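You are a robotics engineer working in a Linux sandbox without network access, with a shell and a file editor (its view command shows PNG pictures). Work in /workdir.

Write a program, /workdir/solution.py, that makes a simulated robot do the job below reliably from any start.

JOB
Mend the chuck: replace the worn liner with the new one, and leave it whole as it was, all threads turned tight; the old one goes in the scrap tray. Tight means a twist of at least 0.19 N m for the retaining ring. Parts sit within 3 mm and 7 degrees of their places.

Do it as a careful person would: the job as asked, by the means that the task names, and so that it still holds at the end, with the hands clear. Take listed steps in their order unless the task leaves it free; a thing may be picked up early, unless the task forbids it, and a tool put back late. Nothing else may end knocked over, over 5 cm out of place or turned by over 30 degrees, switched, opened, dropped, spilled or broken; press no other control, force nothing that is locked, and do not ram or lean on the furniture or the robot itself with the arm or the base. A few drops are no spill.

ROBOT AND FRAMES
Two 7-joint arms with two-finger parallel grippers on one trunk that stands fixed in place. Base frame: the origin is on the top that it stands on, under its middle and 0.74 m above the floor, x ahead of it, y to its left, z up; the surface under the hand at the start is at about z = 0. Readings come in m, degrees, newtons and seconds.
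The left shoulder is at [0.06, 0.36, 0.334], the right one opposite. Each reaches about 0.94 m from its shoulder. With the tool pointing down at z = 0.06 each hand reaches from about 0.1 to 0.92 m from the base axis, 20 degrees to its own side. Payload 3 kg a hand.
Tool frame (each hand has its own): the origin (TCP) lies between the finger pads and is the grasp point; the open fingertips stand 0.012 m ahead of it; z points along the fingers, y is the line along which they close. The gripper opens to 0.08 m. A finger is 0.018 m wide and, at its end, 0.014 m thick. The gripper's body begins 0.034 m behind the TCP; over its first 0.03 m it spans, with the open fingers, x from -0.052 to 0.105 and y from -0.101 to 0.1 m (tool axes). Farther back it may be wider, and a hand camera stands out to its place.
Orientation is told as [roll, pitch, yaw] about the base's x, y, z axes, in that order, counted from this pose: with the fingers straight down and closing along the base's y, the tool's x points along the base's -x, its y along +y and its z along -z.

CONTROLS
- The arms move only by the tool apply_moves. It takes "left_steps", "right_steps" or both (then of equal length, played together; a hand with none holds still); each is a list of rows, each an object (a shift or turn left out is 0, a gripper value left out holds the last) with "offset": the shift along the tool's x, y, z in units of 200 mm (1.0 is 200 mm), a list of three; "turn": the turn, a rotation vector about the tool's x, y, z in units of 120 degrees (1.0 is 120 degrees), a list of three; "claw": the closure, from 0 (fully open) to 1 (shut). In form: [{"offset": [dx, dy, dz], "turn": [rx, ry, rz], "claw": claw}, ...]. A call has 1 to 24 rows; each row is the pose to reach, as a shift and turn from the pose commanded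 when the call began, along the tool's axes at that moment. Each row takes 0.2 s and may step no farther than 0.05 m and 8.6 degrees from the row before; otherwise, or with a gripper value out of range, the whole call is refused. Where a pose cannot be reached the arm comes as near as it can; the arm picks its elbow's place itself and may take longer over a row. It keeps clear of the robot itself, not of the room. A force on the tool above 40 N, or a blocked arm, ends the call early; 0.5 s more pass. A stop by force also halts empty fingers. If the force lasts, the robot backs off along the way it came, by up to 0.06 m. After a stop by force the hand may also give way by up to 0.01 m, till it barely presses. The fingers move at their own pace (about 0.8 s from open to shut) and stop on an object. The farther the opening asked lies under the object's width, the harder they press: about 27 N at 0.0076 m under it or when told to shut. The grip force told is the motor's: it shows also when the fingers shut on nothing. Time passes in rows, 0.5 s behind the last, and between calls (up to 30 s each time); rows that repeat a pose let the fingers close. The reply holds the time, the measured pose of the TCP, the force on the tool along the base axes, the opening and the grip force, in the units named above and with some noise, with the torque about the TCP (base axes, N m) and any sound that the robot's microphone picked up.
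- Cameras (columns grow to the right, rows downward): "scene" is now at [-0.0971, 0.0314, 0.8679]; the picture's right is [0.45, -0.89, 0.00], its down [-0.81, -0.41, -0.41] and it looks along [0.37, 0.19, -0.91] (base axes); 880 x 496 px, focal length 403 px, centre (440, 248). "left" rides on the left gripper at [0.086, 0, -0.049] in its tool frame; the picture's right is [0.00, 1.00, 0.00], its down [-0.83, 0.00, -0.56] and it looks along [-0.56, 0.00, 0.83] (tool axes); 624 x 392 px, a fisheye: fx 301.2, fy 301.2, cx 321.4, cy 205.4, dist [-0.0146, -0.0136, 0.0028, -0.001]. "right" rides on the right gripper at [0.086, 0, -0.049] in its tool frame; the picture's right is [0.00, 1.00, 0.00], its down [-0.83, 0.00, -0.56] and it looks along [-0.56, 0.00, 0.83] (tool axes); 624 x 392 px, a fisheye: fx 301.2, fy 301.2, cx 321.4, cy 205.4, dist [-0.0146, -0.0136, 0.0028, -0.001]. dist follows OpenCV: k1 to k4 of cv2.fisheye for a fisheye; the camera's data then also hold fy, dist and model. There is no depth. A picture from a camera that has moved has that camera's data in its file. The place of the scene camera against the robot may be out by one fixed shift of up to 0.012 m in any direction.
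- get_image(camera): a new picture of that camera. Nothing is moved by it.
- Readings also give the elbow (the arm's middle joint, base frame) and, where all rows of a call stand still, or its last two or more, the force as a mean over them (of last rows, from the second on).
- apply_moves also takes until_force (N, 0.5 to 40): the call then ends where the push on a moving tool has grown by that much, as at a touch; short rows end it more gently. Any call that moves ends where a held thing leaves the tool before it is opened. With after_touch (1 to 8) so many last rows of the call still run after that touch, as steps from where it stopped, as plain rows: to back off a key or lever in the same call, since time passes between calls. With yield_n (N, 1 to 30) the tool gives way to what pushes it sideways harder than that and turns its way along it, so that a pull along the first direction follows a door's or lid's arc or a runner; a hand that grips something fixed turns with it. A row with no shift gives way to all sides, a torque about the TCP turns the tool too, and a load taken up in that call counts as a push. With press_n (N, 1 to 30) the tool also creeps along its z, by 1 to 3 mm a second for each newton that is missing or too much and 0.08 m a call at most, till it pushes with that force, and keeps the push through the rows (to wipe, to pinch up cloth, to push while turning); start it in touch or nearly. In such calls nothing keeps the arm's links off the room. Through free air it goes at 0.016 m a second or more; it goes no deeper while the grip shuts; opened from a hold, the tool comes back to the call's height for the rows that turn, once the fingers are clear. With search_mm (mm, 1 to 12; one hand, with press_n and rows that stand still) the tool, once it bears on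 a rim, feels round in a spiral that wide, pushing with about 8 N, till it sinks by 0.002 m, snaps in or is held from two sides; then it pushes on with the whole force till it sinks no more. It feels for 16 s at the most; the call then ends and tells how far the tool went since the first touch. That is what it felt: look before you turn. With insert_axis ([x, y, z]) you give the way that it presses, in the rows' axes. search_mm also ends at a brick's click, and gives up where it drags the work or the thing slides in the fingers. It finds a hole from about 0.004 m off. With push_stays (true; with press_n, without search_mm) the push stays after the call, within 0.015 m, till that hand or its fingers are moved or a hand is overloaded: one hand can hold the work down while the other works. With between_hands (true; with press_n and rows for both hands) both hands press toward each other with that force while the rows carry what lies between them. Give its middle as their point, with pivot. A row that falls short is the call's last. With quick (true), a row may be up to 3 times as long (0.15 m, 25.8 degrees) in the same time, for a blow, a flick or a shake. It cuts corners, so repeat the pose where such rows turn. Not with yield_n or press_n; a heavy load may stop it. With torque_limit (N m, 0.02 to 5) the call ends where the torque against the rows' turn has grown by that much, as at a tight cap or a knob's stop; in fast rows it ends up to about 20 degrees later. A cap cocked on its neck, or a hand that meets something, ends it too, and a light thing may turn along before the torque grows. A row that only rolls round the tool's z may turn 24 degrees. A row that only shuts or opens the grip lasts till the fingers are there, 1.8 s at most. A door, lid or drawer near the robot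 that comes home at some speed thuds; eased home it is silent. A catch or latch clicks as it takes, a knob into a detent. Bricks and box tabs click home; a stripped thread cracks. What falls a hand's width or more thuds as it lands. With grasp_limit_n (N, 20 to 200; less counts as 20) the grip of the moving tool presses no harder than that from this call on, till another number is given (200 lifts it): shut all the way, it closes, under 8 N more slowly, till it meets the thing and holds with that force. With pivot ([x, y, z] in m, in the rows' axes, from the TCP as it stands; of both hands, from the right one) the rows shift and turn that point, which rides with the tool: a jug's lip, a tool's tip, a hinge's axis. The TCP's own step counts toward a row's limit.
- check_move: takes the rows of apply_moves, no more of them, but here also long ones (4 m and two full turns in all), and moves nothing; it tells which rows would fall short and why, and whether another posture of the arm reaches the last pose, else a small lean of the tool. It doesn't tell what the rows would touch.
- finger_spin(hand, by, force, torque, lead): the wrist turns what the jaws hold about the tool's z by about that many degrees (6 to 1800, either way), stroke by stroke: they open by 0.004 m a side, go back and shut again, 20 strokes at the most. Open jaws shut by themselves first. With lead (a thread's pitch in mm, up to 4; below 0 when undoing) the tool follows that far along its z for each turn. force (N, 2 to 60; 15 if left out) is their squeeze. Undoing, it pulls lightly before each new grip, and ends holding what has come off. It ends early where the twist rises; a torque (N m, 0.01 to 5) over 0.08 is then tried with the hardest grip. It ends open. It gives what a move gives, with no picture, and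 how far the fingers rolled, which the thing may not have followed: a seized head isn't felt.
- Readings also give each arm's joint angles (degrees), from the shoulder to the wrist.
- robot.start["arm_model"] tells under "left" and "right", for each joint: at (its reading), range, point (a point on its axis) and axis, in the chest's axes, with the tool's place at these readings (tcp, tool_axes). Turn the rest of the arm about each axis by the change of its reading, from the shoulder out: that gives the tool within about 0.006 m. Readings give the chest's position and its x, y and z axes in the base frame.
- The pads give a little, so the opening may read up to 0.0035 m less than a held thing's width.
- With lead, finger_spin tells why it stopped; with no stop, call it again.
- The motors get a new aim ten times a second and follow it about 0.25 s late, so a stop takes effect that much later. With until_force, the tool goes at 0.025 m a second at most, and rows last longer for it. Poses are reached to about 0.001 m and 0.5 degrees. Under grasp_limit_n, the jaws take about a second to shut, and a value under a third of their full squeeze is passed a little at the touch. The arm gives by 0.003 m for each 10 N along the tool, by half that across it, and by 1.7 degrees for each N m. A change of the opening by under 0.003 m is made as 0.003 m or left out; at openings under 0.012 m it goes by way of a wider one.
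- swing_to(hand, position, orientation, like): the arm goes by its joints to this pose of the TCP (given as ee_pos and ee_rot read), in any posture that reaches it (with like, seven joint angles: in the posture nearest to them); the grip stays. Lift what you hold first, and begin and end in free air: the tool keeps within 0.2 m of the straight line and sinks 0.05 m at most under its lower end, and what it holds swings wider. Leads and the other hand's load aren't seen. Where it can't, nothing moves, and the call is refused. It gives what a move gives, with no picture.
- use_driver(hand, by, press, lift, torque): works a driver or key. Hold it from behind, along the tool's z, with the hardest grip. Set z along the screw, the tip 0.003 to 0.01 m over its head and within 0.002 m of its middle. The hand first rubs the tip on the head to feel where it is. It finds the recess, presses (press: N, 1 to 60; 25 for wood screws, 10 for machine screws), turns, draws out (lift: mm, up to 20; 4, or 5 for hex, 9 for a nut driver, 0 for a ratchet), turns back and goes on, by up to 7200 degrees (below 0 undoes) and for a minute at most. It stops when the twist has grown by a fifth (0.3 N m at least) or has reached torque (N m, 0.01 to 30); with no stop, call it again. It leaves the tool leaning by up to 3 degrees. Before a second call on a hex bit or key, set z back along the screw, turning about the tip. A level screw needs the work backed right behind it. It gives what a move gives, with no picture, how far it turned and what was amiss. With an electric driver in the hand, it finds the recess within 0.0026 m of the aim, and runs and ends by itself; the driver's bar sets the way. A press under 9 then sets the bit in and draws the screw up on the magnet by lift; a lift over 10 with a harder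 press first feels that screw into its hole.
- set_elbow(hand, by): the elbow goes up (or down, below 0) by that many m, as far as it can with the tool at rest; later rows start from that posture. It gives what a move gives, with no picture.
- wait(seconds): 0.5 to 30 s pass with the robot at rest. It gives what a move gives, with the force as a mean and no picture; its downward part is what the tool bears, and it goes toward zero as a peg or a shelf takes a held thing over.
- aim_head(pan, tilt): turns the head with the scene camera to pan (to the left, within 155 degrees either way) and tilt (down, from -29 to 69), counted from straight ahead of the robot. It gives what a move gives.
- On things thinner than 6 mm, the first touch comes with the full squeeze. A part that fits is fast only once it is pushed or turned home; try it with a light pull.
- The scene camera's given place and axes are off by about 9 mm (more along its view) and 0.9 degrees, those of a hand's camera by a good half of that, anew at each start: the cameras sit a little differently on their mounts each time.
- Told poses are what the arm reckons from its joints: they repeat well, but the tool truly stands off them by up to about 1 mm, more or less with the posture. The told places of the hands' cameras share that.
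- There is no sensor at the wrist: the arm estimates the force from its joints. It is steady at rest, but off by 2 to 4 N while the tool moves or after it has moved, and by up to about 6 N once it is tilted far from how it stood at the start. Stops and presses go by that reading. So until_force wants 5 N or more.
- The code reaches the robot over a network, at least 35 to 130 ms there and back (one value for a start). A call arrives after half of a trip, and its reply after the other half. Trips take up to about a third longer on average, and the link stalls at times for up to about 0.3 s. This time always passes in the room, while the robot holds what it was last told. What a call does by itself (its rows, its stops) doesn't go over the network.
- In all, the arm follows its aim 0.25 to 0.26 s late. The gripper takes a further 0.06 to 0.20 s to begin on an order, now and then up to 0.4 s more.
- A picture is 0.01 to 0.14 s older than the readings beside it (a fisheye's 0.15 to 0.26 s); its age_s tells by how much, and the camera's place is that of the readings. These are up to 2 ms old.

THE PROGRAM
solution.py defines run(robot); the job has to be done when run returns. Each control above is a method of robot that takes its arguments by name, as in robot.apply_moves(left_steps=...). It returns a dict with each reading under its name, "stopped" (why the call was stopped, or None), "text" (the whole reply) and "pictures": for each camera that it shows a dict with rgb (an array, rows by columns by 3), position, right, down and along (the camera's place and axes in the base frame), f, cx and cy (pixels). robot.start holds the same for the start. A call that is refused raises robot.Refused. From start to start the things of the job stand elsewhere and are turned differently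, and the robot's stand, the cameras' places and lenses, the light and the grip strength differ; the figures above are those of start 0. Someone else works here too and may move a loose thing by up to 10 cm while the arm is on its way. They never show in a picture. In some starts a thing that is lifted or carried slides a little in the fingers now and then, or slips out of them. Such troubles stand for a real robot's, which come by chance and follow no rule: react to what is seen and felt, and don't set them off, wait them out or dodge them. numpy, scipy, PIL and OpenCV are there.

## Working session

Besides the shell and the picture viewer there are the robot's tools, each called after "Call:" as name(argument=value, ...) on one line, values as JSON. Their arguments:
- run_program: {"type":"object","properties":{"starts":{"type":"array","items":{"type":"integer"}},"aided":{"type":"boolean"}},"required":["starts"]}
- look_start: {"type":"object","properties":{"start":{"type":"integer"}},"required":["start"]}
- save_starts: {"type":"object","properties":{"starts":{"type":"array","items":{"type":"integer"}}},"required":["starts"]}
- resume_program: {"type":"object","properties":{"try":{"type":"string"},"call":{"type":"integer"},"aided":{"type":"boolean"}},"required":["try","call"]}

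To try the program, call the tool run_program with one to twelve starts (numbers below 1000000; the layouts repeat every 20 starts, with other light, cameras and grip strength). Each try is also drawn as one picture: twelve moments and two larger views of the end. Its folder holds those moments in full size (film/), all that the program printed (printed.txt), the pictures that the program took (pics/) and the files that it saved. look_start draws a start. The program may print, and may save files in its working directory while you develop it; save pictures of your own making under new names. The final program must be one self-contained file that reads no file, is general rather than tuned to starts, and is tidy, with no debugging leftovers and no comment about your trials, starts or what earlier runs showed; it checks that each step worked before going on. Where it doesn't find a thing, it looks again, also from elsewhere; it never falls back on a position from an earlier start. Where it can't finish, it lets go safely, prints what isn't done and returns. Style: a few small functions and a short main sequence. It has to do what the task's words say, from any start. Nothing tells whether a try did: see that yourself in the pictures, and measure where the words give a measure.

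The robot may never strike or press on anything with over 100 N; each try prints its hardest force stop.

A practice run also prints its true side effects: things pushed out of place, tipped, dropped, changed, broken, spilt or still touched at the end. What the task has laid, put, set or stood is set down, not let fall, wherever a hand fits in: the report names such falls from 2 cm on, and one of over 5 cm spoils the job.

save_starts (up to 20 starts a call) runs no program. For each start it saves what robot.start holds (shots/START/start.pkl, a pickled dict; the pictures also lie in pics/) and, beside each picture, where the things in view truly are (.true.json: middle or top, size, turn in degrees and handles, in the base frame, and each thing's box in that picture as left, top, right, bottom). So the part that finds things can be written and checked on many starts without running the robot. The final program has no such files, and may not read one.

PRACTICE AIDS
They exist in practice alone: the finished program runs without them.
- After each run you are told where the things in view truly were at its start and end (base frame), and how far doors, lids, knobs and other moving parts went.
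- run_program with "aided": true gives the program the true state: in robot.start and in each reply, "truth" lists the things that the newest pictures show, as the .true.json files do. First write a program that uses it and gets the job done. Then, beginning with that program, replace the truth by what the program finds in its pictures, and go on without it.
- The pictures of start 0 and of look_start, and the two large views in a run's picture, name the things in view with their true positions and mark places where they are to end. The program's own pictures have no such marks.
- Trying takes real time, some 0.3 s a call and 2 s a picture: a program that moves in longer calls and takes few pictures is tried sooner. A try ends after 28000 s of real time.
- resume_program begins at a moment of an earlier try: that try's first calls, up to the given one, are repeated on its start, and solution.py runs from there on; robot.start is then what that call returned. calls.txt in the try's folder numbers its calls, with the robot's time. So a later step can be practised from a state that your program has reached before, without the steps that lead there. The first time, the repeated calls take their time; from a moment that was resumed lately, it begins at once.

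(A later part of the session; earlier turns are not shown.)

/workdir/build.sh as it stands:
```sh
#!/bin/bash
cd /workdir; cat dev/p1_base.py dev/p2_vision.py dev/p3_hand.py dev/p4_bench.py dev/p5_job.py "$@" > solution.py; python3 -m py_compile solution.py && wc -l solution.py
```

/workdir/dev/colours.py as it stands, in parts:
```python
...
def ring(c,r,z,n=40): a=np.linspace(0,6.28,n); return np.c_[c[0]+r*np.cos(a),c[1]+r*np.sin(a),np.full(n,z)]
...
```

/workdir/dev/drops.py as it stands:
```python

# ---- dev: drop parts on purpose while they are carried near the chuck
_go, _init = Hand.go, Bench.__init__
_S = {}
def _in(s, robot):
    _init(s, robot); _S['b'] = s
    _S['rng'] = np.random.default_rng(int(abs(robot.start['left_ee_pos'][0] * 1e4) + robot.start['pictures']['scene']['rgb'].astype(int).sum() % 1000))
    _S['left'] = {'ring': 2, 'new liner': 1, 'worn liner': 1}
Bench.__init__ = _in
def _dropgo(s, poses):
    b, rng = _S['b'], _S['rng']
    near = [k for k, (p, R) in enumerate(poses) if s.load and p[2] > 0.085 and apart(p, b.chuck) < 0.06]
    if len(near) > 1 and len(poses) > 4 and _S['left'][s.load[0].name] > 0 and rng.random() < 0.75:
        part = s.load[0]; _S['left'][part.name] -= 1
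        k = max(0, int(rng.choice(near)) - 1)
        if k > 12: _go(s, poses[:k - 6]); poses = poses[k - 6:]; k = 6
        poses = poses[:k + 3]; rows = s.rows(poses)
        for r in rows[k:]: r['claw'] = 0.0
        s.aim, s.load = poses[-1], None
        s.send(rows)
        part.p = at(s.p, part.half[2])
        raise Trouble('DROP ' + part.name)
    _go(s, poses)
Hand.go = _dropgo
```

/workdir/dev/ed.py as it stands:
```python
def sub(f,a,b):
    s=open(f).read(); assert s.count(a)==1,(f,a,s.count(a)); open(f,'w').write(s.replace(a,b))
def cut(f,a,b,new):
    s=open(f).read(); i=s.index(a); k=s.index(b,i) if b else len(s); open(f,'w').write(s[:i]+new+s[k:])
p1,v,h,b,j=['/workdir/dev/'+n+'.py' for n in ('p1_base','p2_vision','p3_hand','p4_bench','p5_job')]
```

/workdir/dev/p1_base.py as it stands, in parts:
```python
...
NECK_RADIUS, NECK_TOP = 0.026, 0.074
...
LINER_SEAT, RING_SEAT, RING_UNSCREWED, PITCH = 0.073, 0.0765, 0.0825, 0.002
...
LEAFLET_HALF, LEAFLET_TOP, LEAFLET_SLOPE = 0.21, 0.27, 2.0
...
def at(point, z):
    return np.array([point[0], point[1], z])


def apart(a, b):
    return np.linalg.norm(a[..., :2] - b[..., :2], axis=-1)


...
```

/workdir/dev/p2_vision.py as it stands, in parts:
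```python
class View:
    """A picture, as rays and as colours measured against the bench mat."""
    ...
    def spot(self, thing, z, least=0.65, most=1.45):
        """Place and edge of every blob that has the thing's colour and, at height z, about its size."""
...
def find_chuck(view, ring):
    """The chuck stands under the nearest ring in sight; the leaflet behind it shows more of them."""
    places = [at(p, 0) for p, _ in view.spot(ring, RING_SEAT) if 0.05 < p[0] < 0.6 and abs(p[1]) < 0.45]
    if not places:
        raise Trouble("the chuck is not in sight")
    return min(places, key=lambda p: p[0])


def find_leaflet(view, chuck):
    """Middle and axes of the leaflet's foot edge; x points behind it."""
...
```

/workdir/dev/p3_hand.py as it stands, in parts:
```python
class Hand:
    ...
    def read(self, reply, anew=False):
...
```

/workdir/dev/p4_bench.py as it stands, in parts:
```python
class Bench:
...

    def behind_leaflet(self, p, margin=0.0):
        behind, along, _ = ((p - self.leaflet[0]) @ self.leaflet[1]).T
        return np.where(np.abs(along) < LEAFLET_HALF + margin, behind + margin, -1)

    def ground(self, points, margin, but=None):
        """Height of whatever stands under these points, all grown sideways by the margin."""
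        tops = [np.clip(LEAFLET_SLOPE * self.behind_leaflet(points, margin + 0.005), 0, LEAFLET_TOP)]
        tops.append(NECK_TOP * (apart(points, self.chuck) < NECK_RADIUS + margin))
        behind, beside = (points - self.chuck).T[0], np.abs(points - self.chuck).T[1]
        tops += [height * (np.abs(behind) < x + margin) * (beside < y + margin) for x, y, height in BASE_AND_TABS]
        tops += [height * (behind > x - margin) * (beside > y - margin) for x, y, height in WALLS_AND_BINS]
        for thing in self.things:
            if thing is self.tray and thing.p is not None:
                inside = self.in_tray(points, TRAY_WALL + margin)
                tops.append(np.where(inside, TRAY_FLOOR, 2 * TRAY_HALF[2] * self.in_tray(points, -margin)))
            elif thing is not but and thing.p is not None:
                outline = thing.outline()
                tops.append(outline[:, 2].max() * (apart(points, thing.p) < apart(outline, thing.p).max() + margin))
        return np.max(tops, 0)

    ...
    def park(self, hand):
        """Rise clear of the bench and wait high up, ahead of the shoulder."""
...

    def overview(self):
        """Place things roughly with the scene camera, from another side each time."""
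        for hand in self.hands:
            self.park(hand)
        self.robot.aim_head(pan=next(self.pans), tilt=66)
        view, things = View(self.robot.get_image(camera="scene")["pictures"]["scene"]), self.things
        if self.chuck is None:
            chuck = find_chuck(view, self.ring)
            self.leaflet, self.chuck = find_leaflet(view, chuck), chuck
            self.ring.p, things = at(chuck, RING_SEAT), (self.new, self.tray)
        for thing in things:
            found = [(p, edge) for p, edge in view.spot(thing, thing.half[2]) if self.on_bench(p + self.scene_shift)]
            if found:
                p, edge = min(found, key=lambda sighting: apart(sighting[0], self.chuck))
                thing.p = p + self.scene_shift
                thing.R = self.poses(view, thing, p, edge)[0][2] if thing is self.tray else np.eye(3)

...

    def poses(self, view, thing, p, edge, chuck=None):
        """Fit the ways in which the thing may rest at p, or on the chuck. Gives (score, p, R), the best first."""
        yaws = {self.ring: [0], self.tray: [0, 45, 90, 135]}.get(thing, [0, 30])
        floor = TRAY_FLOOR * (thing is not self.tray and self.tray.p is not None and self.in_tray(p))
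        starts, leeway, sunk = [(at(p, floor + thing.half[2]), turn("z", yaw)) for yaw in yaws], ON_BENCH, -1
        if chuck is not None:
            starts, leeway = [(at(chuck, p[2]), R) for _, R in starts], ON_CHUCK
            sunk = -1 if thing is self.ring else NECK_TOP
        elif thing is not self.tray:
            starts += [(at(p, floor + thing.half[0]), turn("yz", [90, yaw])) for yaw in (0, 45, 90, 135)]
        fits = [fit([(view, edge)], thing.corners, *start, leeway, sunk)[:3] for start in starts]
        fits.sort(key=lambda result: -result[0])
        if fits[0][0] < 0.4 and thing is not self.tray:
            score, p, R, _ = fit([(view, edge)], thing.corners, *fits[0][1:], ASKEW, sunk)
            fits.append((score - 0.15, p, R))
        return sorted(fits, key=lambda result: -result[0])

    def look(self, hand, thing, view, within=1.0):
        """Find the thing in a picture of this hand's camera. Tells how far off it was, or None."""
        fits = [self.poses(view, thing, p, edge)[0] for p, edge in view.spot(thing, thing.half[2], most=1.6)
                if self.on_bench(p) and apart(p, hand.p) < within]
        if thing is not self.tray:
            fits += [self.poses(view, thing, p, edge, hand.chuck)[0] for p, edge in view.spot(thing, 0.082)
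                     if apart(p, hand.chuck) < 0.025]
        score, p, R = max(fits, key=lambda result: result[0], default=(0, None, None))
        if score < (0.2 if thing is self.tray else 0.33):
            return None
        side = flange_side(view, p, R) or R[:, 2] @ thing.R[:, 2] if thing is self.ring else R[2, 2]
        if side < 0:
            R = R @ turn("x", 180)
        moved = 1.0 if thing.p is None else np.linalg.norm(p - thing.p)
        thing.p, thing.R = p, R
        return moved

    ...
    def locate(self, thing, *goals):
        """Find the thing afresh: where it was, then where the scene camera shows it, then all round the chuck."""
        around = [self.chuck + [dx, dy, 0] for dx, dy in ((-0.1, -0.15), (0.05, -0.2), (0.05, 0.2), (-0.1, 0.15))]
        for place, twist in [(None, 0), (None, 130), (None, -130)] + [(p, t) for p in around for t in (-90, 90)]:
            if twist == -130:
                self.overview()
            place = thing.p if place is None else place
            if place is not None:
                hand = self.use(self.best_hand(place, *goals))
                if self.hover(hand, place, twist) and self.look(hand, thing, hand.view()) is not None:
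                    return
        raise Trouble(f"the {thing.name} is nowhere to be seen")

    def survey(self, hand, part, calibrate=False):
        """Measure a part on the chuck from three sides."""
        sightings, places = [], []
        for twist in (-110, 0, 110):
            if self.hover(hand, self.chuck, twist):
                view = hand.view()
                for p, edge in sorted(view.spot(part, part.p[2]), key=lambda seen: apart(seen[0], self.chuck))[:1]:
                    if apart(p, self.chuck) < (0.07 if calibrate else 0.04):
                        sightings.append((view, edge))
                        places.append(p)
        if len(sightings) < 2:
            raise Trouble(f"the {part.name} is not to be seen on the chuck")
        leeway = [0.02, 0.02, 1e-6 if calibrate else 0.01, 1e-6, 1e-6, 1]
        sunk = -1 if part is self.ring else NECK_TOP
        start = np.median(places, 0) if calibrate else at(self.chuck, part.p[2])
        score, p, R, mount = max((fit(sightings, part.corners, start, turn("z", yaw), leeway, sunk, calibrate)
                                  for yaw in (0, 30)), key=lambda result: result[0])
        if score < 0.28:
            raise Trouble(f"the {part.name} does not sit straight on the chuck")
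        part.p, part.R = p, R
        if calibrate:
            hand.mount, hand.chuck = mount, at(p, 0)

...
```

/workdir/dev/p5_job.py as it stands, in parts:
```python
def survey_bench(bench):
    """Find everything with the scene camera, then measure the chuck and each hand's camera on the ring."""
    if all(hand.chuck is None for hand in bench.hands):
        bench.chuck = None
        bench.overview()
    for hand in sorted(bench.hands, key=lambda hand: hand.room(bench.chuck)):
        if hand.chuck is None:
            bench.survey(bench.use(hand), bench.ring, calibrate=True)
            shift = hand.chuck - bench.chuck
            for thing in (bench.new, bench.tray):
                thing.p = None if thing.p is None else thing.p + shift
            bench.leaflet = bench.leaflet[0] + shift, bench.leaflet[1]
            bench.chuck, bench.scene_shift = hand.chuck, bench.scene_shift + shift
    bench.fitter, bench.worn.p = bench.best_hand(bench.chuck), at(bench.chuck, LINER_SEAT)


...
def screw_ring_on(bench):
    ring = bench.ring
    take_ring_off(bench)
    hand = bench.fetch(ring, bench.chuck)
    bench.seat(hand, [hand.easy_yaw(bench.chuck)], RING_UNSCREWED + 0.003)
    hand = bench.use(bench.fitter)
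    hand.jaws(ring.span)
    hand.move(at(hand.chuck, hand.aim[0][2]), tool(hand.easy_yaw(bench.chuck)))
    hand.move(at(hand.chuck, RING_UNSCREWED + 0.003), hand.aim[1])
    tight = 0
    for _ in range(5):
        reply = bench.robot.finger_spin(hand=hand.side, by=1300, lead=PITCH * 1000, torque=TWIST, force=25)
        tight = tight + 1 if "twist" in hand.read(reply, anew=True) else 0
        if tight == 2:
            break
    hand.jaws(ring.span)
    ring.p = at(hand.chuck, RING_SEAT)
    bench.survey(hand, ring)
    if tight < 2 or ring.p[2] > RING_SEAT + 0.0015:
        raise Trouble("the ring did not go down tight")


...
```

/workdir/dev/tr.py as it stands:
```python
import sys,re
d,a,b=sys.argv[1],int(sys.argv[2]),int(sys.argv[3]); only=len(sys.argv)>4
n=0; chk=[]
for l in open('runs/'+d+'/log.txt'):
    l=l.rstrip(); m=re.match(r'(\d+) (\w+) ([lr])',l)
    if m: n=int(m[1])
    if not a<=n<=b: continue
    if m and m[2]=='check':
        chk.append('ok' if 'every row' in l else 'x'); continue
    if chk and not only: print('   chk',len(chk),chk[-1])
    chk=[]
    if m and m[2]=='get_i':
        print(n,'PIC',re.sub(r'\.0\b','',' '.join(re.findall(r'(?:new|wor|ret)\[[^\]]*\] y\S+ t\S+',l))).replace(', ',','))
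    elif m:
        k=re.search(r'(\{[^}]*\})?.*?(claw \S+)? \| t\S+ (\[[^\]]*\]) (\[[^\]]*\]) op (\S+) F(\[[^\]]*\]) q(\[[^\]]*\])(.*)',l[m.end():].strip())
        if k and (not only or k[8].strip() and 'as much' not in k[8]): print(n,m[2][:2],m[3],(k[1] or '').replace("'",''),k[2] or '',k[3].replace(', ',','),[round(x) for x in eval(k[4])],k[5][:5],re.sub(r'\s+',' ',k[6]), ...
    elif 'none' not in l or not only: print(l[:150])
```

```bash
cd /workdir; ./build.sh dev/logger.py dev/drops.py; cat dev/sum.py
```

```text
923 solution.py
import sys,glob,re,numpy as np
for d in sorted(glob.glob('runs/'+sys.argv[1]),key=lambda d:int(d.split('start')[1])):
    L=open(d+'/log.txt').read().split('\n'); T={}; errs=[]; sv=[]; spin=[]; hard=[]; fl=[]; srch=[]; nchk=0
    for l in L:
        if ' get_i ' in l:
            T={m[0]:(np.array(eval(m[1])),float(m[2])) for m in re.findall(r'(new|wor|ret)(\[[^\]]*\]) y(\S+) t',l)}
        m=re.match(r'\s+(LOOK|SURVEY) (ring|new|worn)[a-z ]* \[([^\]]*)\] yaw(\S+)',l)
        if m:
            k={'ring':'ret','new':'new','worn':'wor'}[m[2]]
            if k in T:
                e=(np.array([float(x) for x in m[3].split()])-T[k][0])*1000
                if m[1]=='SURVEY': sv.append('%s%.1f/%.1f'%(m[2][0],np.hypot(*e[:2]),e[2])+('' if k=='ret' else '/%.1f°'%((float(m[4])-T[k][1]+30)%60-30)))
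                else: errs.append('%s%.0f'%(m[2][0],np.linalg.norm(e)))
        if ' finge ' in l: spin.append(re.search(r'rolled: (\S+)',l)[1]+('T' if 'twist' in l else '?'))
        if 'passed its limit' in l or 'blocked' in l or 'out of reach' in l and 'apply' in l: hard.append(l.split()[0]+('F' if 'passed' in l else 'R'))
        if 'DBG flange' in l: fl.append(l.split()[3])
        if 'search_mm' in l: srch.append(l.split()[0]+('s' if 'sank' in l else '-'))
        nchk+=' check ' in l
    print(d.split('_')[1],'spin',*spin,'| hard',*hard,'| search',*srch,'| flange',*fl,'| chk',nchk)
    if errs: print('    look',*errs,'| survey',*sv)
```

Call:
run_program(starts=[144,142,123,125,107,160,169,174], aided=true)

```text
start 144: the program ran to its end; ended at 535 s after 273 calls; force stops 1, the hardest at 40 N; side effects: none; picture: runs/037_start144/film.png
truly, at the start (base frame, m): new liner middle [0.365, -0.089, 0.013], turned 85.0 degrees; retaining ring middle [0.28, -0.04, 0.077], turned -90.0 degrees; worn liner middle [0.28, -0.04, 0.073], turned -90.0 degrees; scrap tray top [0.185, 0.154, 0.004], turned -77.0 degrees; leaflet middle [0.551, 0.02, 0.133], turned -93.0 degrees; waiting bin middle [0.59, 0.51, 0.038], turned -87.0 degrees; serviced bin middle [0.582, -0.58, 0.038], turned -92.0 degrees
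truly, at the end (base frame, m): new liner middle [0.28, -0.04, 0.073], turned 90.0 degrees; retaining ring middle [0.28, -0.04, 0.077], turned -39.0 degrees; worn liner middle [0.198, 0.153, 0.017], turned -30.0 degrees; scrap tray top [0.185, 0.155, 0.004], turned -77.0 degrees
take_ring_off: DROP ring @86
take_ring_off: DROP ring @106
scrap_worn_liner: DROP worn liner @160
fit_new_liner: DROP new liner @210
the chuck is mended @273

start 142: the program ran to its end; ended at 508 s after 264 calls; force stops 0; side effects: none; picture: runs/037_start142/film.png
truly, at the start (base frame, m): new liner middle [0.21, -0.113, 0.013], turned -5.0 degrees; retaining ring middle [0.33, -0.09, 0.077], turned -90.0 degrees; worn liner middle [0.33, -0.09, 0.073], turned -90.0 degrees; scrap tray top [0.31, 0.068, 0.004], turned -114.0 degrees; leaflet middle [0.584, 0.034, 0.133], turned -76.0 degrees; scrap tray middle [0.31, 0.068, 0.014], turned -114.0 degrees
truly, at the end (base frame, m): new liner middle [0.33, -0.09, 0.073], turned -90.0 degrees; retaining ring middle [0.33, -0.09, 0.077], turned 71.0 degrees; worn liner middle [0.311, 0.019, 0.021], turned -135.0 degrees; scrap tray top [0.31, 0.068, 0.004], turned -114.0 degrees
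take_ring_off: DROP ring @86
take_ring_off: DROP ring @106
scrap_worn_liner: DROP worn liner @132
fit_new_liner: DROP new liner @158
the chuck is mended @264

start 123: the program ran to its end; ended at 571 s after 316 calls; force stops 0; side effects: none; picture: runs/037_start123/film.png
truly, at the start (base frame, m): new liner middle [0.184, -0.154, 0.013], turned -124.0 degrees; retaining ring middle [0.28, -0.09, 0.077], turned -90.0 degrees; worn liner middle [0.28, -0.09, 0.073], turned -90.0 degrees; scrap tray top [0.194, 0.07, 0.004], turned -95.0 degrees; leaflet middle [0.571, -0.133, 0.133], turned -85.0 degrees; serviced bin middle [0.582, -0.63, 0.038], turned -92.0 degrees
truly, at the end (base frame, m): new liner middle [0.28, -0.09, 0.073], turned 90.0 degrees; retaining ring middle [0.28, -0.09, 0.077], turned -13.0 degrees; worn liner middle [0.2, 0.07, 0.017], turned -61.0 degrees; scrap tray top [0.194, 0.07, 0.004], turned -94.0 degrees
take_ring_off: DROP ring @79
scrap_worn_liner: DROP worn liner @133
fit_new_liner: DROP new liner @184
screw_ring_on: DROP ring @224
the chuck is mended @316

start 125: the program ran to its end; ended at 626 s after 381 calls; force stops 0; side effects: none; picture: runs/037_start125/film.png
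truly, at the start (base frame, m): new liner middle [0.326, -0.04, 0.013], turned 93.0 degrees; retaining ring middle [0.28, -0.14, 0.077], turned -90.0 degrees; worn liner middle [0.28, -0.14, 0.073], turned -90.0 degrees; scrap tray top [0.13, -0.102, 0.004], turned -103.0 degrees; leaflet middle [0.526, -0.237, 0.133], turned -109.0 degrees
truly, at the end (base frame, m): new liner middle [0.28, -0.14, 0.073], turned 31.0 degrees; retaining ring middle [0.28, -0.14, 0.077], turned -55.0 degrees; worn liner middle [0.132, -0.103, 0.017], turned -150.0 degrees; scrap tray top [0.13, -0.102, 0.004], turned -103.0 degrees
take_ring_off: DROP ring @79
take_ring_off: DROP ring @99
scrap_worn_liner: DROP worn liner @149
fit_new_liner: DROP new liner @193
the chuck is mended @381

start 107: the program ran to its end; ended at 529 s after 316 calls; force stops 1, the hardest at 40 N; side effects: none; picture: runs/037_start107/film.png
truly, at the start (base frame, m): new liner middle [0.142, -0.226, 0.013], turned 89.0 degrees; retaining ring middle [0.23, -0.09, 0.077], turned -90.0 degrees; worn liner middle [0.23, -0.09, 0.073], turned -90.0 degrees; scrap tray top [0.255, 0.143, 0.004], turned -114.0 degrees; serviced bin middle [0.532, -0.63, 0.038], turned -92.0 degrees; leaflet middle [0.456, -0.214, 0.133], turned -86.0 degrees
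truly, at the end (base frame, m): new liner middle [0.23, -0.09, 0.073], turned 150.0 degrees; retaining ring middle [0.23, -0.09, 0.077], turned -57.0 degrees; worn liner middle [0.257, 0.142, 0.017], turned -60.0 degrees; scrap tray top [0.255, 0.144, 0.004], turned -114.0 degrees
fit_new_liner: the left hand was held up: out of reach @136
screw_ring_on: DROP ring @232
screw_ring_on: DROP ring @252
the chuck is mended @316

start 160: the program ran to its end; ended at 499 s after 265 calls; force stops 0; side effects: none; picture: runs/037_start160/film.png
truly, at the start (base frame, m): new liner middle [0.175, 0.049, 0.013], turned 94.0 degrees; retaining ring middle [0.33, 0.06, 0.077], turned -90.0 degrees; worn liner middle [0.33, 0.06, 0.073], turned -90.0 degrees; scrap tray top [0.304, 0.319, 0.004], turned -53.0 degrees; leaflet middle [0.555, 0.04, 0.133], turned -97.0 degrees; scrap tray middle [0.304, 0.319, 0.014], turned -53.0 degrees
truly, at the end (base frame, m): new liner middle [0.33, 0.06, 0.073], turned 90.0 degrees; retaining ring middle [0.33, 0.06, 0.077], turned 179.0 degrees; worn liner middle [0.302, 0.318, 0.017], turned -150.0 degrees; scrap tray top [0.304, 0.318, 0.004], turned -53.0 degrees
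take_ring_off: DROP ring @79
take_ring_off: DROP ring @99
scrap_worn_liner: DROP worn liner @125
the chuck is mended @265

start 169: the program ran to its end; ended at 325 s after 197 calls; force stops 0; side effects: none; picture: runs/037_start169/film.png
truly, at the start (base frame, m): new liner middle [0.411, -0.063, 0.013], turned 45.0 degrees; retaining ring middle [0.33, -0.09, 0.077], turned -90.0 degrees; worn liner middle [0.33, -0.09, 0.073], turned -90.0 degrees; scrap tray top [0.242, 0.145, 0.004], turned -98.0 degrees; leaflet middle [0.601, 0.005, 0.133], turned -99.0 degrees; serviced bin middle [0.632, -0.63, 0.038], turned -92.0 degrees; scrap tray middle [0.242, 0.145, 0.014], turned -98.0 degrees
truly, at the end (base frame, m): new liner middle [0.411, -0.063, 0.013], turned 45.0 degrees; retaining ring middle [0.134, -0.505, 0.028], turned 68.0 degrees; worn liner middle [0.33, -0.09, 0.073], turned -90.0 degrees; scrap tray top [0.242, 0.145, 0.004], turned -98.0 degrees
take_ring_off: DROP ring @86
take_ring_off: DROP ring @112
scrap_worn_liner: the worn liner is not to be seen on the chuck @138
scrap_worn_liner: the worn liner is not to be seen on the chuck @149
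scrap_worn_liner: the worn liner is not to be seen on the chuck @160
scrap_worn_liner: the worn liner is not to be seen on the chuck @171
scrap_worn_liner: the worn liner is not to be seen on the chuck @182
scrap_worn_liner: the worn liner is not to be seen on the chuck @193
not done: scrap_worn_liner, fit_new_liner, screw_ring_on @197

start 174: the program ran to its end; ended at 549 s after 288 calls; force stops 0; side effects: none; picture: runs/037_start174/film.png
truly, at the start (base frame, m): new liner middle [0.271, -0.155, 0.013], turned 140.0 degrees; retaining ring middle [0.33, 0.01, 0.077], turned -90.0 degrees; worn liner middle [0.33, 0.01, 0.073], turned -90.0 degrees; scrap tray top [0.204, 0.199, 0.004], turned -53.0 degrees; leaflet middle [0.582, 0.047, 0.133], turned -79.0 degrees; scrap tray middle [0.204, 0.199, 0.014], turned -53.0 degrees; waiting bin middle [0.64, 0.56, 0.038], turned -87.0 degrees
truly, at the end (base frame, m): new liner middle [0.33, 0.01, 0.073], turned -150.0 degrees; retaining ring middle [0.33, 0.01, 0.077], turned -64.0 degrees; worn liner middle [0.203, 0.199, 0.017], turned -150.0 degrees; scrap tray top [0.204, 0.199, 0.004], turned -53.0 degrees
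take_ring_off: DROP ring @86
take_ring_off: DROP ring @106
fit_new_liner: DROP new liner @192
the chuck is mended @288
```

```bash
cd /workdir; python3 dev/tr.py 037_start107 122 160 | cut -c1-260; python3 dev/tr.py 037_start169 112 140 | cut -c1-200;  cat > dev/masks.py <<'E'
# python3 dev/masks.py RUN n n n -> /tmp/a.png
import pickle,sys
exec(open('/workdir/dev/fake.py').read().split("if __name__")[0])
ims=[]
for n in sys.argv[2:]:
    s=pickle.load(open('/workdir/runs/%s/shot%03d.pkl'%(sys.argv[1],int(n)),'rb'))
    v=View(s['pic'],s['mount'].get(s['cam'],np.zeros(6)))
    im=s['pic']['rgb'].copy()
    m=im.copy(); m[v.colours['yellow']]=(255,0,255); m[v.colours['gold']]=(0,255,0); m[v.colours['brown']]=(0,0,255); m[v.colours['red']]=(0,255,255)
    ims.append(np.hstack([im,m]))
cv2.imwrite('/tmp/a.png',np.vstack(ims)[...,::-1])
E
python3 dev/masks.py 037_start169 132 135 138
```

```text
122 ap r   [0.2561,0.142,0.12] [0, 0, 114] 0.058 [ 0 0 -1] [ 66 18 3 130 -2 32 -44] 
123 PIC new[0.142,-0.226,0.013] y89 t0 ret[0.415,0.111,0.015] y-62 t0 wor[0.257,0.142,0.017] y-60 t0
   LOOK scrap tray [0.2558 0.1406 0.014 ] yaw65.0 lean0 moved 1.5
   chk 1 ok
125 ap r   [0.2561,0.1431,0.1197] [0, 0, 114] 0.058 [-1 -1 -1] [ 66 18 3 130 -2 32 -44] 
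126 PIC new[0.142,-0.226,0.013] y89 t0 ret[0.415,0.111,0.015] y-62 t0 wor[0.257,0.142,0.017] y-60 t0
   LOOK worn liner [0.2593 0.1405 0.021 ] yaw147.8 lean90 moved 6.3
127 ap r   [0.26,-0.0398,0.3305] [0, 0, 103] 0.058 [ 0 1 -2] [ 61 -30 -3 149 -2 61 -44] 
   chk 2 ok
132 ap l   [0.1667,-0.1895,0.1205] [0, 0, -124] 0.075 [3 3 0] [ 71 21 8 126 -5 34 -41] 
133 PIC new[0.142,-0.226,0.013] y89 t0 ret[0.415,0.111,0.015] y-62 t0 wor[0.257,0.142,0.017] y-60 t0
   LOOK new liner [ 0.1428 -0.2258  0.013 ] yaw29.2 lean0 moved 5.9
   chk 1 ok
135 ap l  claw 0.26 [0.1669,-0.1895,0.1206] [0, 0, -124] 0.059 [3 3 0] [ 71 21 8 126 -5 34 -41] 
136 ap l   [0.1472,-0.2205,0.0791] [0, 0, -121] 0.059 [0 2 0] [ 76 30 6 119 -5 32 -36]  left hand out of reach, approached as far as the arm can: row 5 (row 5: the arm would meet the other arm; short by 0.007 m and 1.
## fit_new_liner: the left hand was held up: out of reach
137 ap l  claw 0.03 [0.1472,-0.2206,0.0791] [0, 0, -121] 0.077 [0 2 0] [ 76 30 6 119 -5 32 -36] 
   chk 2 ok
140 ap l   [0.1688,-0.1848,0.1194] [0, 0, -124] 0.077 [1 0 0] [ 71 20 7 126 -4 33 -42] 
141 PIC new[0.142,-0.226,0.013] y89 t0 ret[0.415,0.111,0.015] y-62 t0 wor[0.257,0.142,0.017] y-60 t0
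   LOOK new liner [ 0.1433 -0.2252  0.013 ] yaw29.5 lean0 moved 0.8
   chk 5 ok
147 ap l   [0.2299,-0.0889,0.1497] [0, 0, -114] 0.077 [2 0 1] [ 64 6 5 142 -1 31 -44] 
112 ap l  claw 0.00 [0.3371,-0.1548,0.1153] [0, 0, -158] 0.079 [0 4 2] [ 48 25 14 120 -10 36 -89] 
## take_ring_off: DROP ring
113 ap l  claw 0.03 [0.3372,-0.1546,0.1156] [0, 0, -158] 0.079 [0 4 2] [ 48 25 14 120 -10 36 -89] 
   chk 1 ok
115 ap l   [0.3373,-0.155,0.1205] [0, 0, -106] 0.079 [ 2 0 -1] [ 58 24 4 120 -3 36 -43] 
116 PIC new[0.411,-0.063,0.013] y45 t0 ret[0.137,-0.497,0.028] y68 t90 wor[0.33,-0.09,0.073] y-90 t0
   LOOK ring none
   chk 1 ok
118 ap l   [0.3375,-0.1548,0.1204] [0, 0, 24] 0.079 [1 2 0] [ 80 25 -18 120 13 36 77] 
119 PIC new[0.411,-0.063,0.013] y45 t0 ret[0.134,-0.505,0.028] y68 t90 wor[0.33,-0.09,0.073] y-90 t0
   LOOK ring none
120 ap l   [0.3609,-0.1395,0.2001] [0, 0, -104] 0.079 [-1 1 0] [ 55 15 4 119 -1 45 -44] 
121 ap l   [0.3609,-0.1387,0.3305] [0, 0, -104] 0.079 [-1 -2 0] [ 54 6 5 111 -1 63 -44] 
123 ai r {pan: 20, tilt: 66}  [0.4799,-0.3602,0.5198] [0, 0, 0] 0.080 [1 0 0] [ 0 -24 0 116 0 88 0] 
124 PIC new[0.411,-0.063,0.013] y45 t0 ret[0.134,-0.505,0.028] y68 t90 wor[0.33,-0.09,0.073] y-90 t0
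   chk 1 ok
127 ap l   [0.342,-0.1513,0.1201] [0, 0, 154] 0.079 [2 1 1] [ 43 25 18 120 -12 37 -136] 
128 ap l   [0.3369,-0.1544,0.1208] [0, 0, 123] 0.079 [1 2 0] [ 38 26 24 120 -16 38 -164] 
129 PIC new[0.411,-0.063,0.013] y45 t0 ret[0.134,-0.505,0.028] y68 t90 wor[0.33,-0.09,0.073] y-90 t0
   LOOK ring [0.6886 0.3568 0.0145] yaw4.1 lean0 moved 620.7
   chk 1 ok
131 ap l   [0.3299,-0.0899,0.1507] [0, 0, 146] 0.079 [1 2 0] [ 35 14 24 132 -9 35 -149] 
132 PIC new[0.411,-0.063,0.013] y45 t0 ret[0.134,-0.505,0.028] y68 t90 wor[0.33,-0.09,0.073] y-90 t0
   chk 1 ok
134 ap l   [0.3303,-0.0897,0.1497] [0, 0, -104] 0.079 [1 2 2] [ 50 13 9 132 -3 35 -43] 
135 PIC new[0.411,-0.063,0.013] y45 t0 ret[0.134,-0.505,0.028] y68 t90 wor[0.33,-0.09,0.073] y-90 t0
   chk 1 ok
137 ap l   [0.3301,-0.0897,0.1501] [0, 0, 6] 0.079 [0 2 1] [ 61 13 -2 132 1 35 64] 
138 PIC new[0.411,-0.063,0.013] y45 t0 ret[0.134,-0.505,0.028] y68 t90 wor[0.33,-0.09,0.073] y-90 t0
## scrap_worn_liner: the worn liner is not to be seen on the chuck
139 ap l  claw 0.03 [0.3302,-0.0896,0.1501] [0, 0, 6] 0.079 [0 2 1] [ 61 13 -2 132 1 35 64] 
```

View /tmp/a.png

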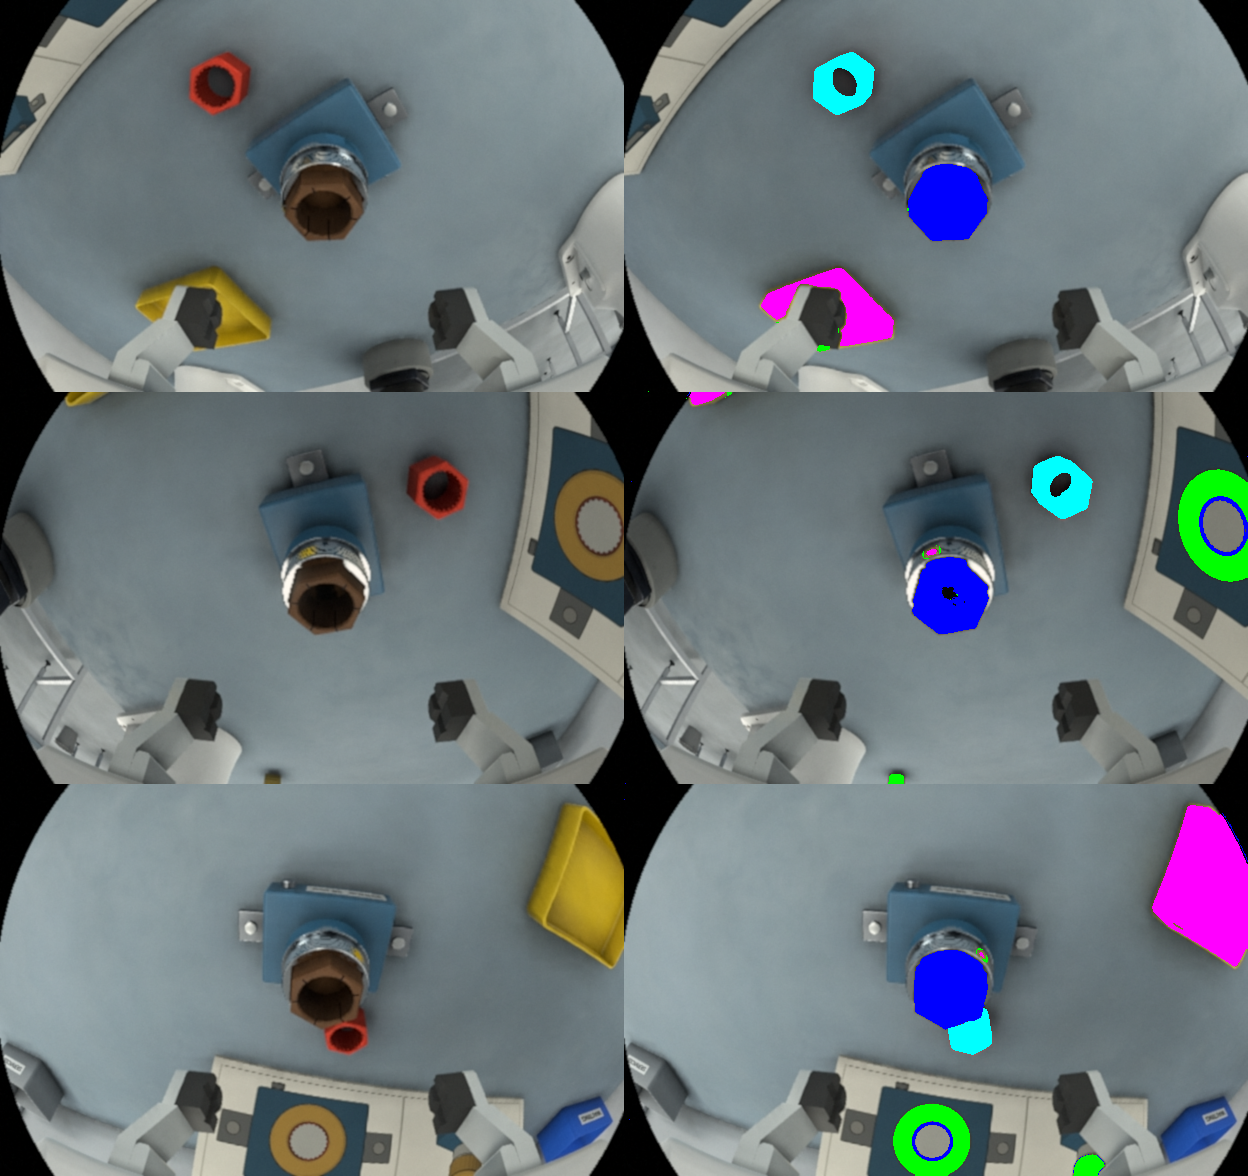

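```bash
cd /workdir; cat > /tmp/e.py <<'E'
exec(open('/workdir/dev/ed.py').read())
cut(b,'    def behind_leaflet(','        tops.append(NECK_TOP','''    def leaflet_height(self, points, margin=0.0):
        behind, along, _ = ((points - self.leaflet[0]) @ self.leaflet[1]).T
        return np.clip(LEAFLET_SLOPE * (behind + margin), 0, LEAFLET_TOP) * (np.abs(along) < LEAFLET_HALF + margin)

    def ground(self, points, margin, but=None):
        """Height of whatever stands under these points, all grown sideways by the margin."""
        tops = [self.leaflet_height(points, margin + 0.005)]
''')
cut(b,'    def overview(','    def poses(','''    def overview(self, *things):
        """Place things roughly with the scene camera, from another side each time."""
        for hand in self.hands:
            self.park(hand)
        self.robot.aim_head(pan=next(self.pans), tilt=66)
        view = View(self.robot.get_image(camera="scene")["pictures"]["scene"])
        if self.chuck is None:
            chuck = find_chuck(view, self.ring)
            self.leaflet, self.chuck = find_leaflet(view, chuck), chuck
        for thing in things:
            found = [(p, edge) for p, edge in view.spot(thing, thing.half[2]) if self.real(view, p + self.scene_shift)]
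            if found:
                p, edge = min(found, key=lambda sighting: apart(sighting[0], self.chuck))
                thing.p = p + self.scene_shift
                thing.R = self.poses(view, thing, p, edge)[0][2] if thing is self.tray else np.eye(3)

    def real(self, view, p):
        """Whether what shows at p is on the bench, and not a picture on the leaflet."""
        sight = np.linspace(view.position, p, 40)
        on_bench = -0.05 < p[0] < self.chuck[0] + 0.39 and abs(p[1]) < 0.62
        return on_bench and (self.leaflet_height(sight) < sight[:, 2]).all()

''')
sub(b,'if self.on_bench(p) and apart','if self.real(view, p) and apart')
sub(b,'                self.overview()\n','                self.overview(thing)\n')
sub(b,'''        sightings, places = [], []
''','''        sightings, places, seat = [], [], RING_SEAT if part is self.ring else LINER_SEAT
''')
sub(b,'sorted(view.spot(part, part.p[2]), key','sorted(view.spot(part, seat), key')
sub(b,'else at(self.chuck, part.p[2])\n','else at(self.chuck, seat)\n')
sub(j,'''        bench.overview()
''','''        bench.overview(bench.new, bench.tray)
        bench.ring.p = at(bench.chuck, RING_SEAT)
''')
sub(j,'''    ring.p = at(hand.chuck, RING_SEAT)
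    bench.survey(hand, ring)''','''    ring.p = at(hand.chuck, RING_SEAT)
    bench.survey(hand, ring)''')
E
python3 /tmp/e.py; grep -n "behind_leaflet\|on_bench" dev/*.py | grep -v "^dev/e[0-9]" | head; python3 dev/reg.py '034*'
```

```text
dev/p4_bench.py:115:        on_bench = -0.05 < p[0] < self.chuck[0] + 0.39 and abs(p[1]) < 0.62
dev/p4_bench.py:116:        return on_bench and (self.leaflet_height(sight) < sight[:, 2]).all()
ring 46 [1.  1.5 1.7]
new 28 [1.2 2.  3.6]
worn 10 [1.4 2.3 4.1]
scrap 24 [2.8 4.2 4.5]
[('034_start119', 120, 'worn', 4, 90)]
```

```bash
cd /workdir; ./build.sh dev/logger.py
```

```text
902 solution.py
```

Call:
run_program(starts=[200,201,202,203,204,205,206,207,208,209,210,211])

```text
start 200: the program ran to its end; ended at 402 s after 183 calls; force stops 0; side effects: none; picture: runs/038_start200/film.png
truly, at the start (base frame, m): new liner middle [0.175, 0.049, 0.013], turned 94.0 degrees; retaining ring middle [0.33, 0.06, 0.077], turned -90.0 degrees; worn liner middle [0.33, 0.06, 0.073], turned -90.0 degrees; scrap tray top [0.304, 0.318, 0.004], turned -53.0 degrees; leaflet middle [0.555, 0.04, 0.133], turned -97.0 degrees; scrap tray middle [0.304, 0.318, 0.014], turned -53.0 degrees; waiting bin middle [0.64, 0.61, 0.038], turned -87.0 degrees
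truly, at the end (base frame, m): new liner middle [0.33, 0.06, 0.073], turned 90.0 degrees; retaining ring middle [0.33, 0.06, 0.077], turned 39.0 degrees; worn liner middle [0.303, 0.319, 0.017], turned -149.0 degrees; scrap tray top [0.304, 0.318, 0.004], turned -53.0 degrees
the chuck is mended @183

start 201: the program ran to its end; ended at 442 s after 192 calls; force stops 0; side effects: none; picture: runs/038_start201/film.png
truly, at the start (base frame, m): new liner middle [0.231, -0.244, 0.013], turned 7.0 degrees; retaining ring middle [0.18, -0.04, 0.077], turned -90.0 degrees; worn liner middle [0.18, -0.04, 0.073], turned -90.0 degrees; scrap tray top [0.177, 0.135, 0.004], turned -61.0 degrees; leaflet middle [0.448, 0.053, 0.133], turned -91.0 degrees; serviced bin middle [0.482, -0.58, 0.038], turned -92.0 degrees
truly, at the end (base frame, m): new liner middle [0.18, -0.04, 0.073], turned 29.0 degrees; retaining ring middle [0.18, -0.04, 0.077], turned -101.0 degrees; worn liner middle [0.179, 0.136, 0.017], turned -30.0 degrees; scrap tray top [0.177, 0.135, 0.004], turned -61.0 degrees
the chuck is mended @192

start 202: the program ran to its end; ended at 538 s after 285 calls; force stops 0; side effects: none; picture: runs/038_start202/film.png
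truly, at the start (base frame, m): new liner middle [0.21, -0.113, 0.013], turned -5.0 degrees; retaining ring middle [0.33, -0.09, 0.077], turned -90.0 degrees; worn liner middle [0.33, -0.09, 0.073], turned -90.0 degrees; scrap tray top [0.31, 0.068, 0.004], turned -114.0 degrees; leaflet middle [0.584, 0.033, 0.133], turned -76.0 degrees; serviced bin middle [0.632, -0.63, 0.038], turned -92.0 degrees
truly, at the end (base frame, m): new liner middle [0.33, -0.09, 0.073], turned -30.0 degrees; retaining ring middle [0.33, -0.09, 0.077], turned 25.0 degrees; worn liner middle [0.309, 0.069, 0.017], turned 0.0 degrees; scrap tray top [0.31, 0.067, 0.004], turned -114.0 degrees
take_ring_off: the ring slipped out of the fingers @86
screw_ring_on: the ring slipped out of the fingers @182
the chuck is mended @285

start 203: the program ran to its end; ended at 402 s after 192 calls; force stops 0; side effects: none; picture: runs/038_start203/film.png
truly, at the start (base frame, m): new liner middle [0.184, -0.154, 0.013], turned -124.0 degrees; retaining ring middle [0.28, -0.09, 0.077], turned -90.0 degrees; worn liner middle [0.28, -0.09, 0.073], turned -90.0 degrees; scrap tray top [0.194, 0.07, 0.004], turned -95.0 degrees; serviced bin middle [0.582, -0.63, 0.038], turned -92.0 degrees; leaflet middle [0.571, -0.133, 0.133], turned -85.0 degrees; scrap tray middle [0.194, 0.07, 0.014], turned -95.0 degrees
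truly, at the end (base frame, m): new liner middle [0.28, -0.09, 0.073], turned -150.0 degrees; retaining ring middle [0.28, -0.09, 0.077], turned -51.0 degrees; worn liner middle [0.196, 0.069, 0.017], turned -60.0 degrees; scrap tray top [0.194, 0.07, 0.004], turned -95.0 degrees
the chuck is mended @192

start 204: the program ran to its end; ended at 409 s after 199 calls; force stops 0; side effects: none; picture: runs/038_start204/film.png
truly, at the start (base frame, m): new liner middle [0.365, -0.089, 0.013], turned 85.0 degrees; retaining ring middle [0.28, -0.04, 0.077], turned -90.0 degrees; worn liner middle [0.28, -0.04, 0.073], turned -90.0 degrees; scrap tray top [0.185, 0.154, 0.004], turned -77.0 degrees; leaflet middle [0.551, 0.02, 0.133], turned -93.0 degrees; serviced bin middle [0.582, -0.58, 0.038], turned -92.0 degrees; waiting bin middle [0.59, 0.51, 0.038], turned -87.0 degrees; scrap tray middle [0.185, 0.154, 0.014], turned -77.0 degrees
truly, at the end (base frame, m): new liner middle [0.28, -0.04, 0.073], turned 90.0 degrees; retaining ring middle [0.28, -0.04, 0.077], turned -70.0 degrees; worn liner middle [0.189, 0.155, 0.017], turned -30.0 degrees; scrap tray top [0.185, 0.155, 0.004], turned -77.0 degrees
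the chuck is mended @199

start 205: the program ran to its end; ended at 382 s after 186 calls; force stops 0; side effects: none; picture: runs/038_start205/film.png
truly, at the start (base frame, m): new liner middle [0.326, -0.04, 0.013], turned 93.0 degrees; retaining ring middle [0.28, -0.14, 0.077], turned -90.0 degrees; worn liner middle [0.28, -0.14, 0.073], turned -90.0 degrees; scrap tray top [0.13, -0.102, 0.004], turned -103.0 degrees; leaflet middle [0.526, -0.237, 0.133], turned -109.0 degrees; serviced bin middle [0.582, -0.68, 0.038], turned -92.0 degrees
truly, at the end (base frame, m): new liner middle [0.28, -0.14, 0.073], turned 89.0 degrees; retaining ring middle [0.28, -0.14, 0.077], turned -80.0 degrees; worn liner middle [0.131, -0.102, 0.017], turned -150.0 degrees; scrap tray top [0.13, -0.102, 0.004], turned -103.0 degrees
the chuck is mended @186

start 206: the program ran to its end; ended at 409 s after 194 calls; force stops 1, the hardest at 40 N; side effects: none; picture: runs/038_start206/film.png
truly, at the start (base frame, m): new liner middle [0.434, -0.053, 0.013], turned 116.0 degrees; retaining ring middle [0.33, -0.09, 0.077], turned -90.0 degrees; worn liner middle [0.33, -0.09, 0.073], turned -90.0 degrees; scrap tray top [0.238, 0.082, 0.004], turned -52.0 degrees; leaflet middle [0.627, -0.071, 0.133], turned -85.0 degrees; waiting bin middle [0.64, 0.46, 0.038], turned -87.0 degrees
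truly, at the end (base frame, m): new liner middle [0.33, -0.09, 0.073], turned 150.0 degrees; retaining ring middle [0.33, -0.09, 0.077], turned -70.0 degrees; worn liner middle [0.239, 0.08, 0.017], turned -91.0 degrees; scrap tray top [0.238, 0.082, 0.004], turned -52.0 degrees
the chuck is mended @194

start 207: the program ran to its end; ended at 451 s after 257 calls; force stops 0; side effects: none; picture: runs/038_start207/film.png
truly, at the start (base frame, m): new liner middle [0.142, -0.226, 0.013], turned 89.0 degrees; retaining ring middle [0.23, -0.09, 0.077], turned -90.0 degrees; worn liner middle [0.23, -0.09, 0.073], turned -90.0 degrees; scrap tray top [0.255, 0.143, 0.004], turned -114.0 degrees; leaflet middle [0.456, -0.214, 0.133], turned -86.0 degrees; serviced bin middle [0.532, -0.63, 0.038], turned -92.0 degrees; scrap tray middle [0.255, 0.143, 0.014], turned -114.0 degrees
truly, at the end (base frame, m): new liner middle [0.23, -0.09, 0.073], turned 151.0 degrees; retaining ring middle [0.23, -0.09, 0.077], turned -98.0 degrees; worn liner middle [0.255, 0.142, 0.017], turned -61.0 degrees; scrap tray top [0.255, 0.144, 0.004], turned -114.0 degrees
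fit_new_liner: the left hand was held up: out of reach @136
the chuck is mended @257

start 208: the program ran to its end; ended at 336 s after 248 calls; force stops 0; side effects: none; picture: runs/038_start208/film.png
truly, at the start (base frame, m): new liner middle [0.285, -0.236, 0.013], turned 76.0 degrees; retaining ring middle [0.33, -0.09, 0.077], turned -90.0 degrees; worn liner middle [0.33, -0.09, 0.073], turned -90.0 degrees; scrap tray top [0.222, 0.076, 0.004], turned -70.0 degrees; leaflet middle [0.584, -0.108, 0.133], turned -105.0 degrees
truly, at the end (base frame, m): new liner middle [0.33, -0.09, 0.073], turned 90.0 degrees; retaining ring middle [0.194, -0.082, 0.015], turned -106.0 degrees; worn liner middle [0.225, 0.076, 0.017], turned -30.0 degrees; scrap tray top [0.223, 0.076, 0.004], turned -70.0 degrees; scrap tray middle [0.223, 0.076, 0.014], turned -70.0 degrees; leaflet middle [0.584, -0.108, 0.133], turned -105.0 degrees
screw_ring_on: the ring slipped out of the fingers @172
screw_ring_on: the left hand was held up: out of reach @206
screw_ring_on: the left hand was held up: out of reach @216
screw_ring_on: the left hand was held up: out of reach @226
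screw_ring_on: the left hand was held up: out of reach @236
screw_ring_on: the left hand was held up: out of reach @246
park: the left hand was held up: out of reach @248
not done: screw_ring_on @248

start 209: the program ran to its end; ended at 390 s after 190 calls; force stops 1, the hardest at 40 N; side effects: none; picture: runs/038_start209/film.png
truly, at the start (base frame, m): new liner middle [0.411, -0.063, 0.013], turned 45.0 degrees; retaining ring middle [0.33, -0.09, 0.077], turned -90.0 degrees; worn liner middle [0.33, -0.09, 0.073], turned -90.0 degrees; scrap tray top [0.242, 0.145, 0.004], turned -98.0 degrees; leaflet middle [0.601, 0.005, 0.133], turned -99.0 degrees; scrap tray middle [0.242, 0.145, 0.014], turned -98.0 degrees; waiting bin middle [0.64, 0.46, 0.038], turned -87.0 degrees
truly, at the end (base frame, m): new liner middle [0.33, -0.09, 0.073], turned 30.0 degrees; retaining ring middle [0.33, -0.09, 0.077], turned -98.0 degrees; worn liner middle [0.245, 0.145, 0.017], turned 0.0 degrees; scrap tray top [0.242, 0.145, 0.004], turned -98.0 degrees
the chuck is mended @190

start 210: the program ran to its end; ended at 394 s after 195 calls; force stops 0; side effects: none; picture: runs/038_start210/film.png
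truly, at the start (base frame, m): new liner middle [0.416, -0.13, 0.013], turned -176.0 degrees; retaining ring middle [0.33, -0.14, 0.077], turned -90.0 degrees; worn liner middle [0.33, -0.14, 0.073], turned -90.0 degrees; scrap tray top [0.332, 0.083, 0.004], turned -65.0 degrees; leaflet middle [0.579, -0.18, 0.133], turned -90.0 degrees; scrap tray middle [0.332, 0.083, 0.014], turned -65.0 degrees; waiting bin middle [0.64, 0.41, 0.038], turned -87.0 degrees
truly, at the end (base frame, m): new liner middle [0.33, -0.14, 0.073], turned 150.0 degrees; retaining ring middle [0.33, -0.14, 0.077], turned -59.0 degrees; worn liner middle [0.334, 0.084, 0.017], turned -120.0 degrees; scrap tray top [0.333, 0.083, 0.004], turned -65.0 degrees
the chuck is mended @195

start 211: the program ran to its end; ended at 412 s after 185 calls; force stops 0; side effects: none; picture: runs/038_start211/film.png
truly, at the start (base frame, m): new liner middle [0.312, -0.107, 0.013], turned 104.0 degrees; retaining ring middle [0.33, 0.01, 0.077], turned -90.0 degrees; worn liner middle [0.33, 0.01, 0.073], turned -90.0 degrees; scrap tray top [0.256, 0.267, 0.004], turned -124.0 degrees; leaflet middle [0.556, -0.019, 0.133], turned -86.0 degrees; waiting bin middle [0.64, 0.56, 0.038], turned -87.0 degrees
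truly, at the end (base frame, m): new liner middle [0.33, 0.01, 0.073], turned 90.0 degrees; retaining ring middle [0.33, 0.01, 0.077], turned -106.0 degrees; worn liner middle [0.237, 0.224, 0.021], turned -136.0 degrees; scrap tray top [0.256, 0.267, 0.004], turned -124.0 degrees
scrap_worn_liner: the worn liner slipped out of the fingers @109
the chuck is mended @185
```

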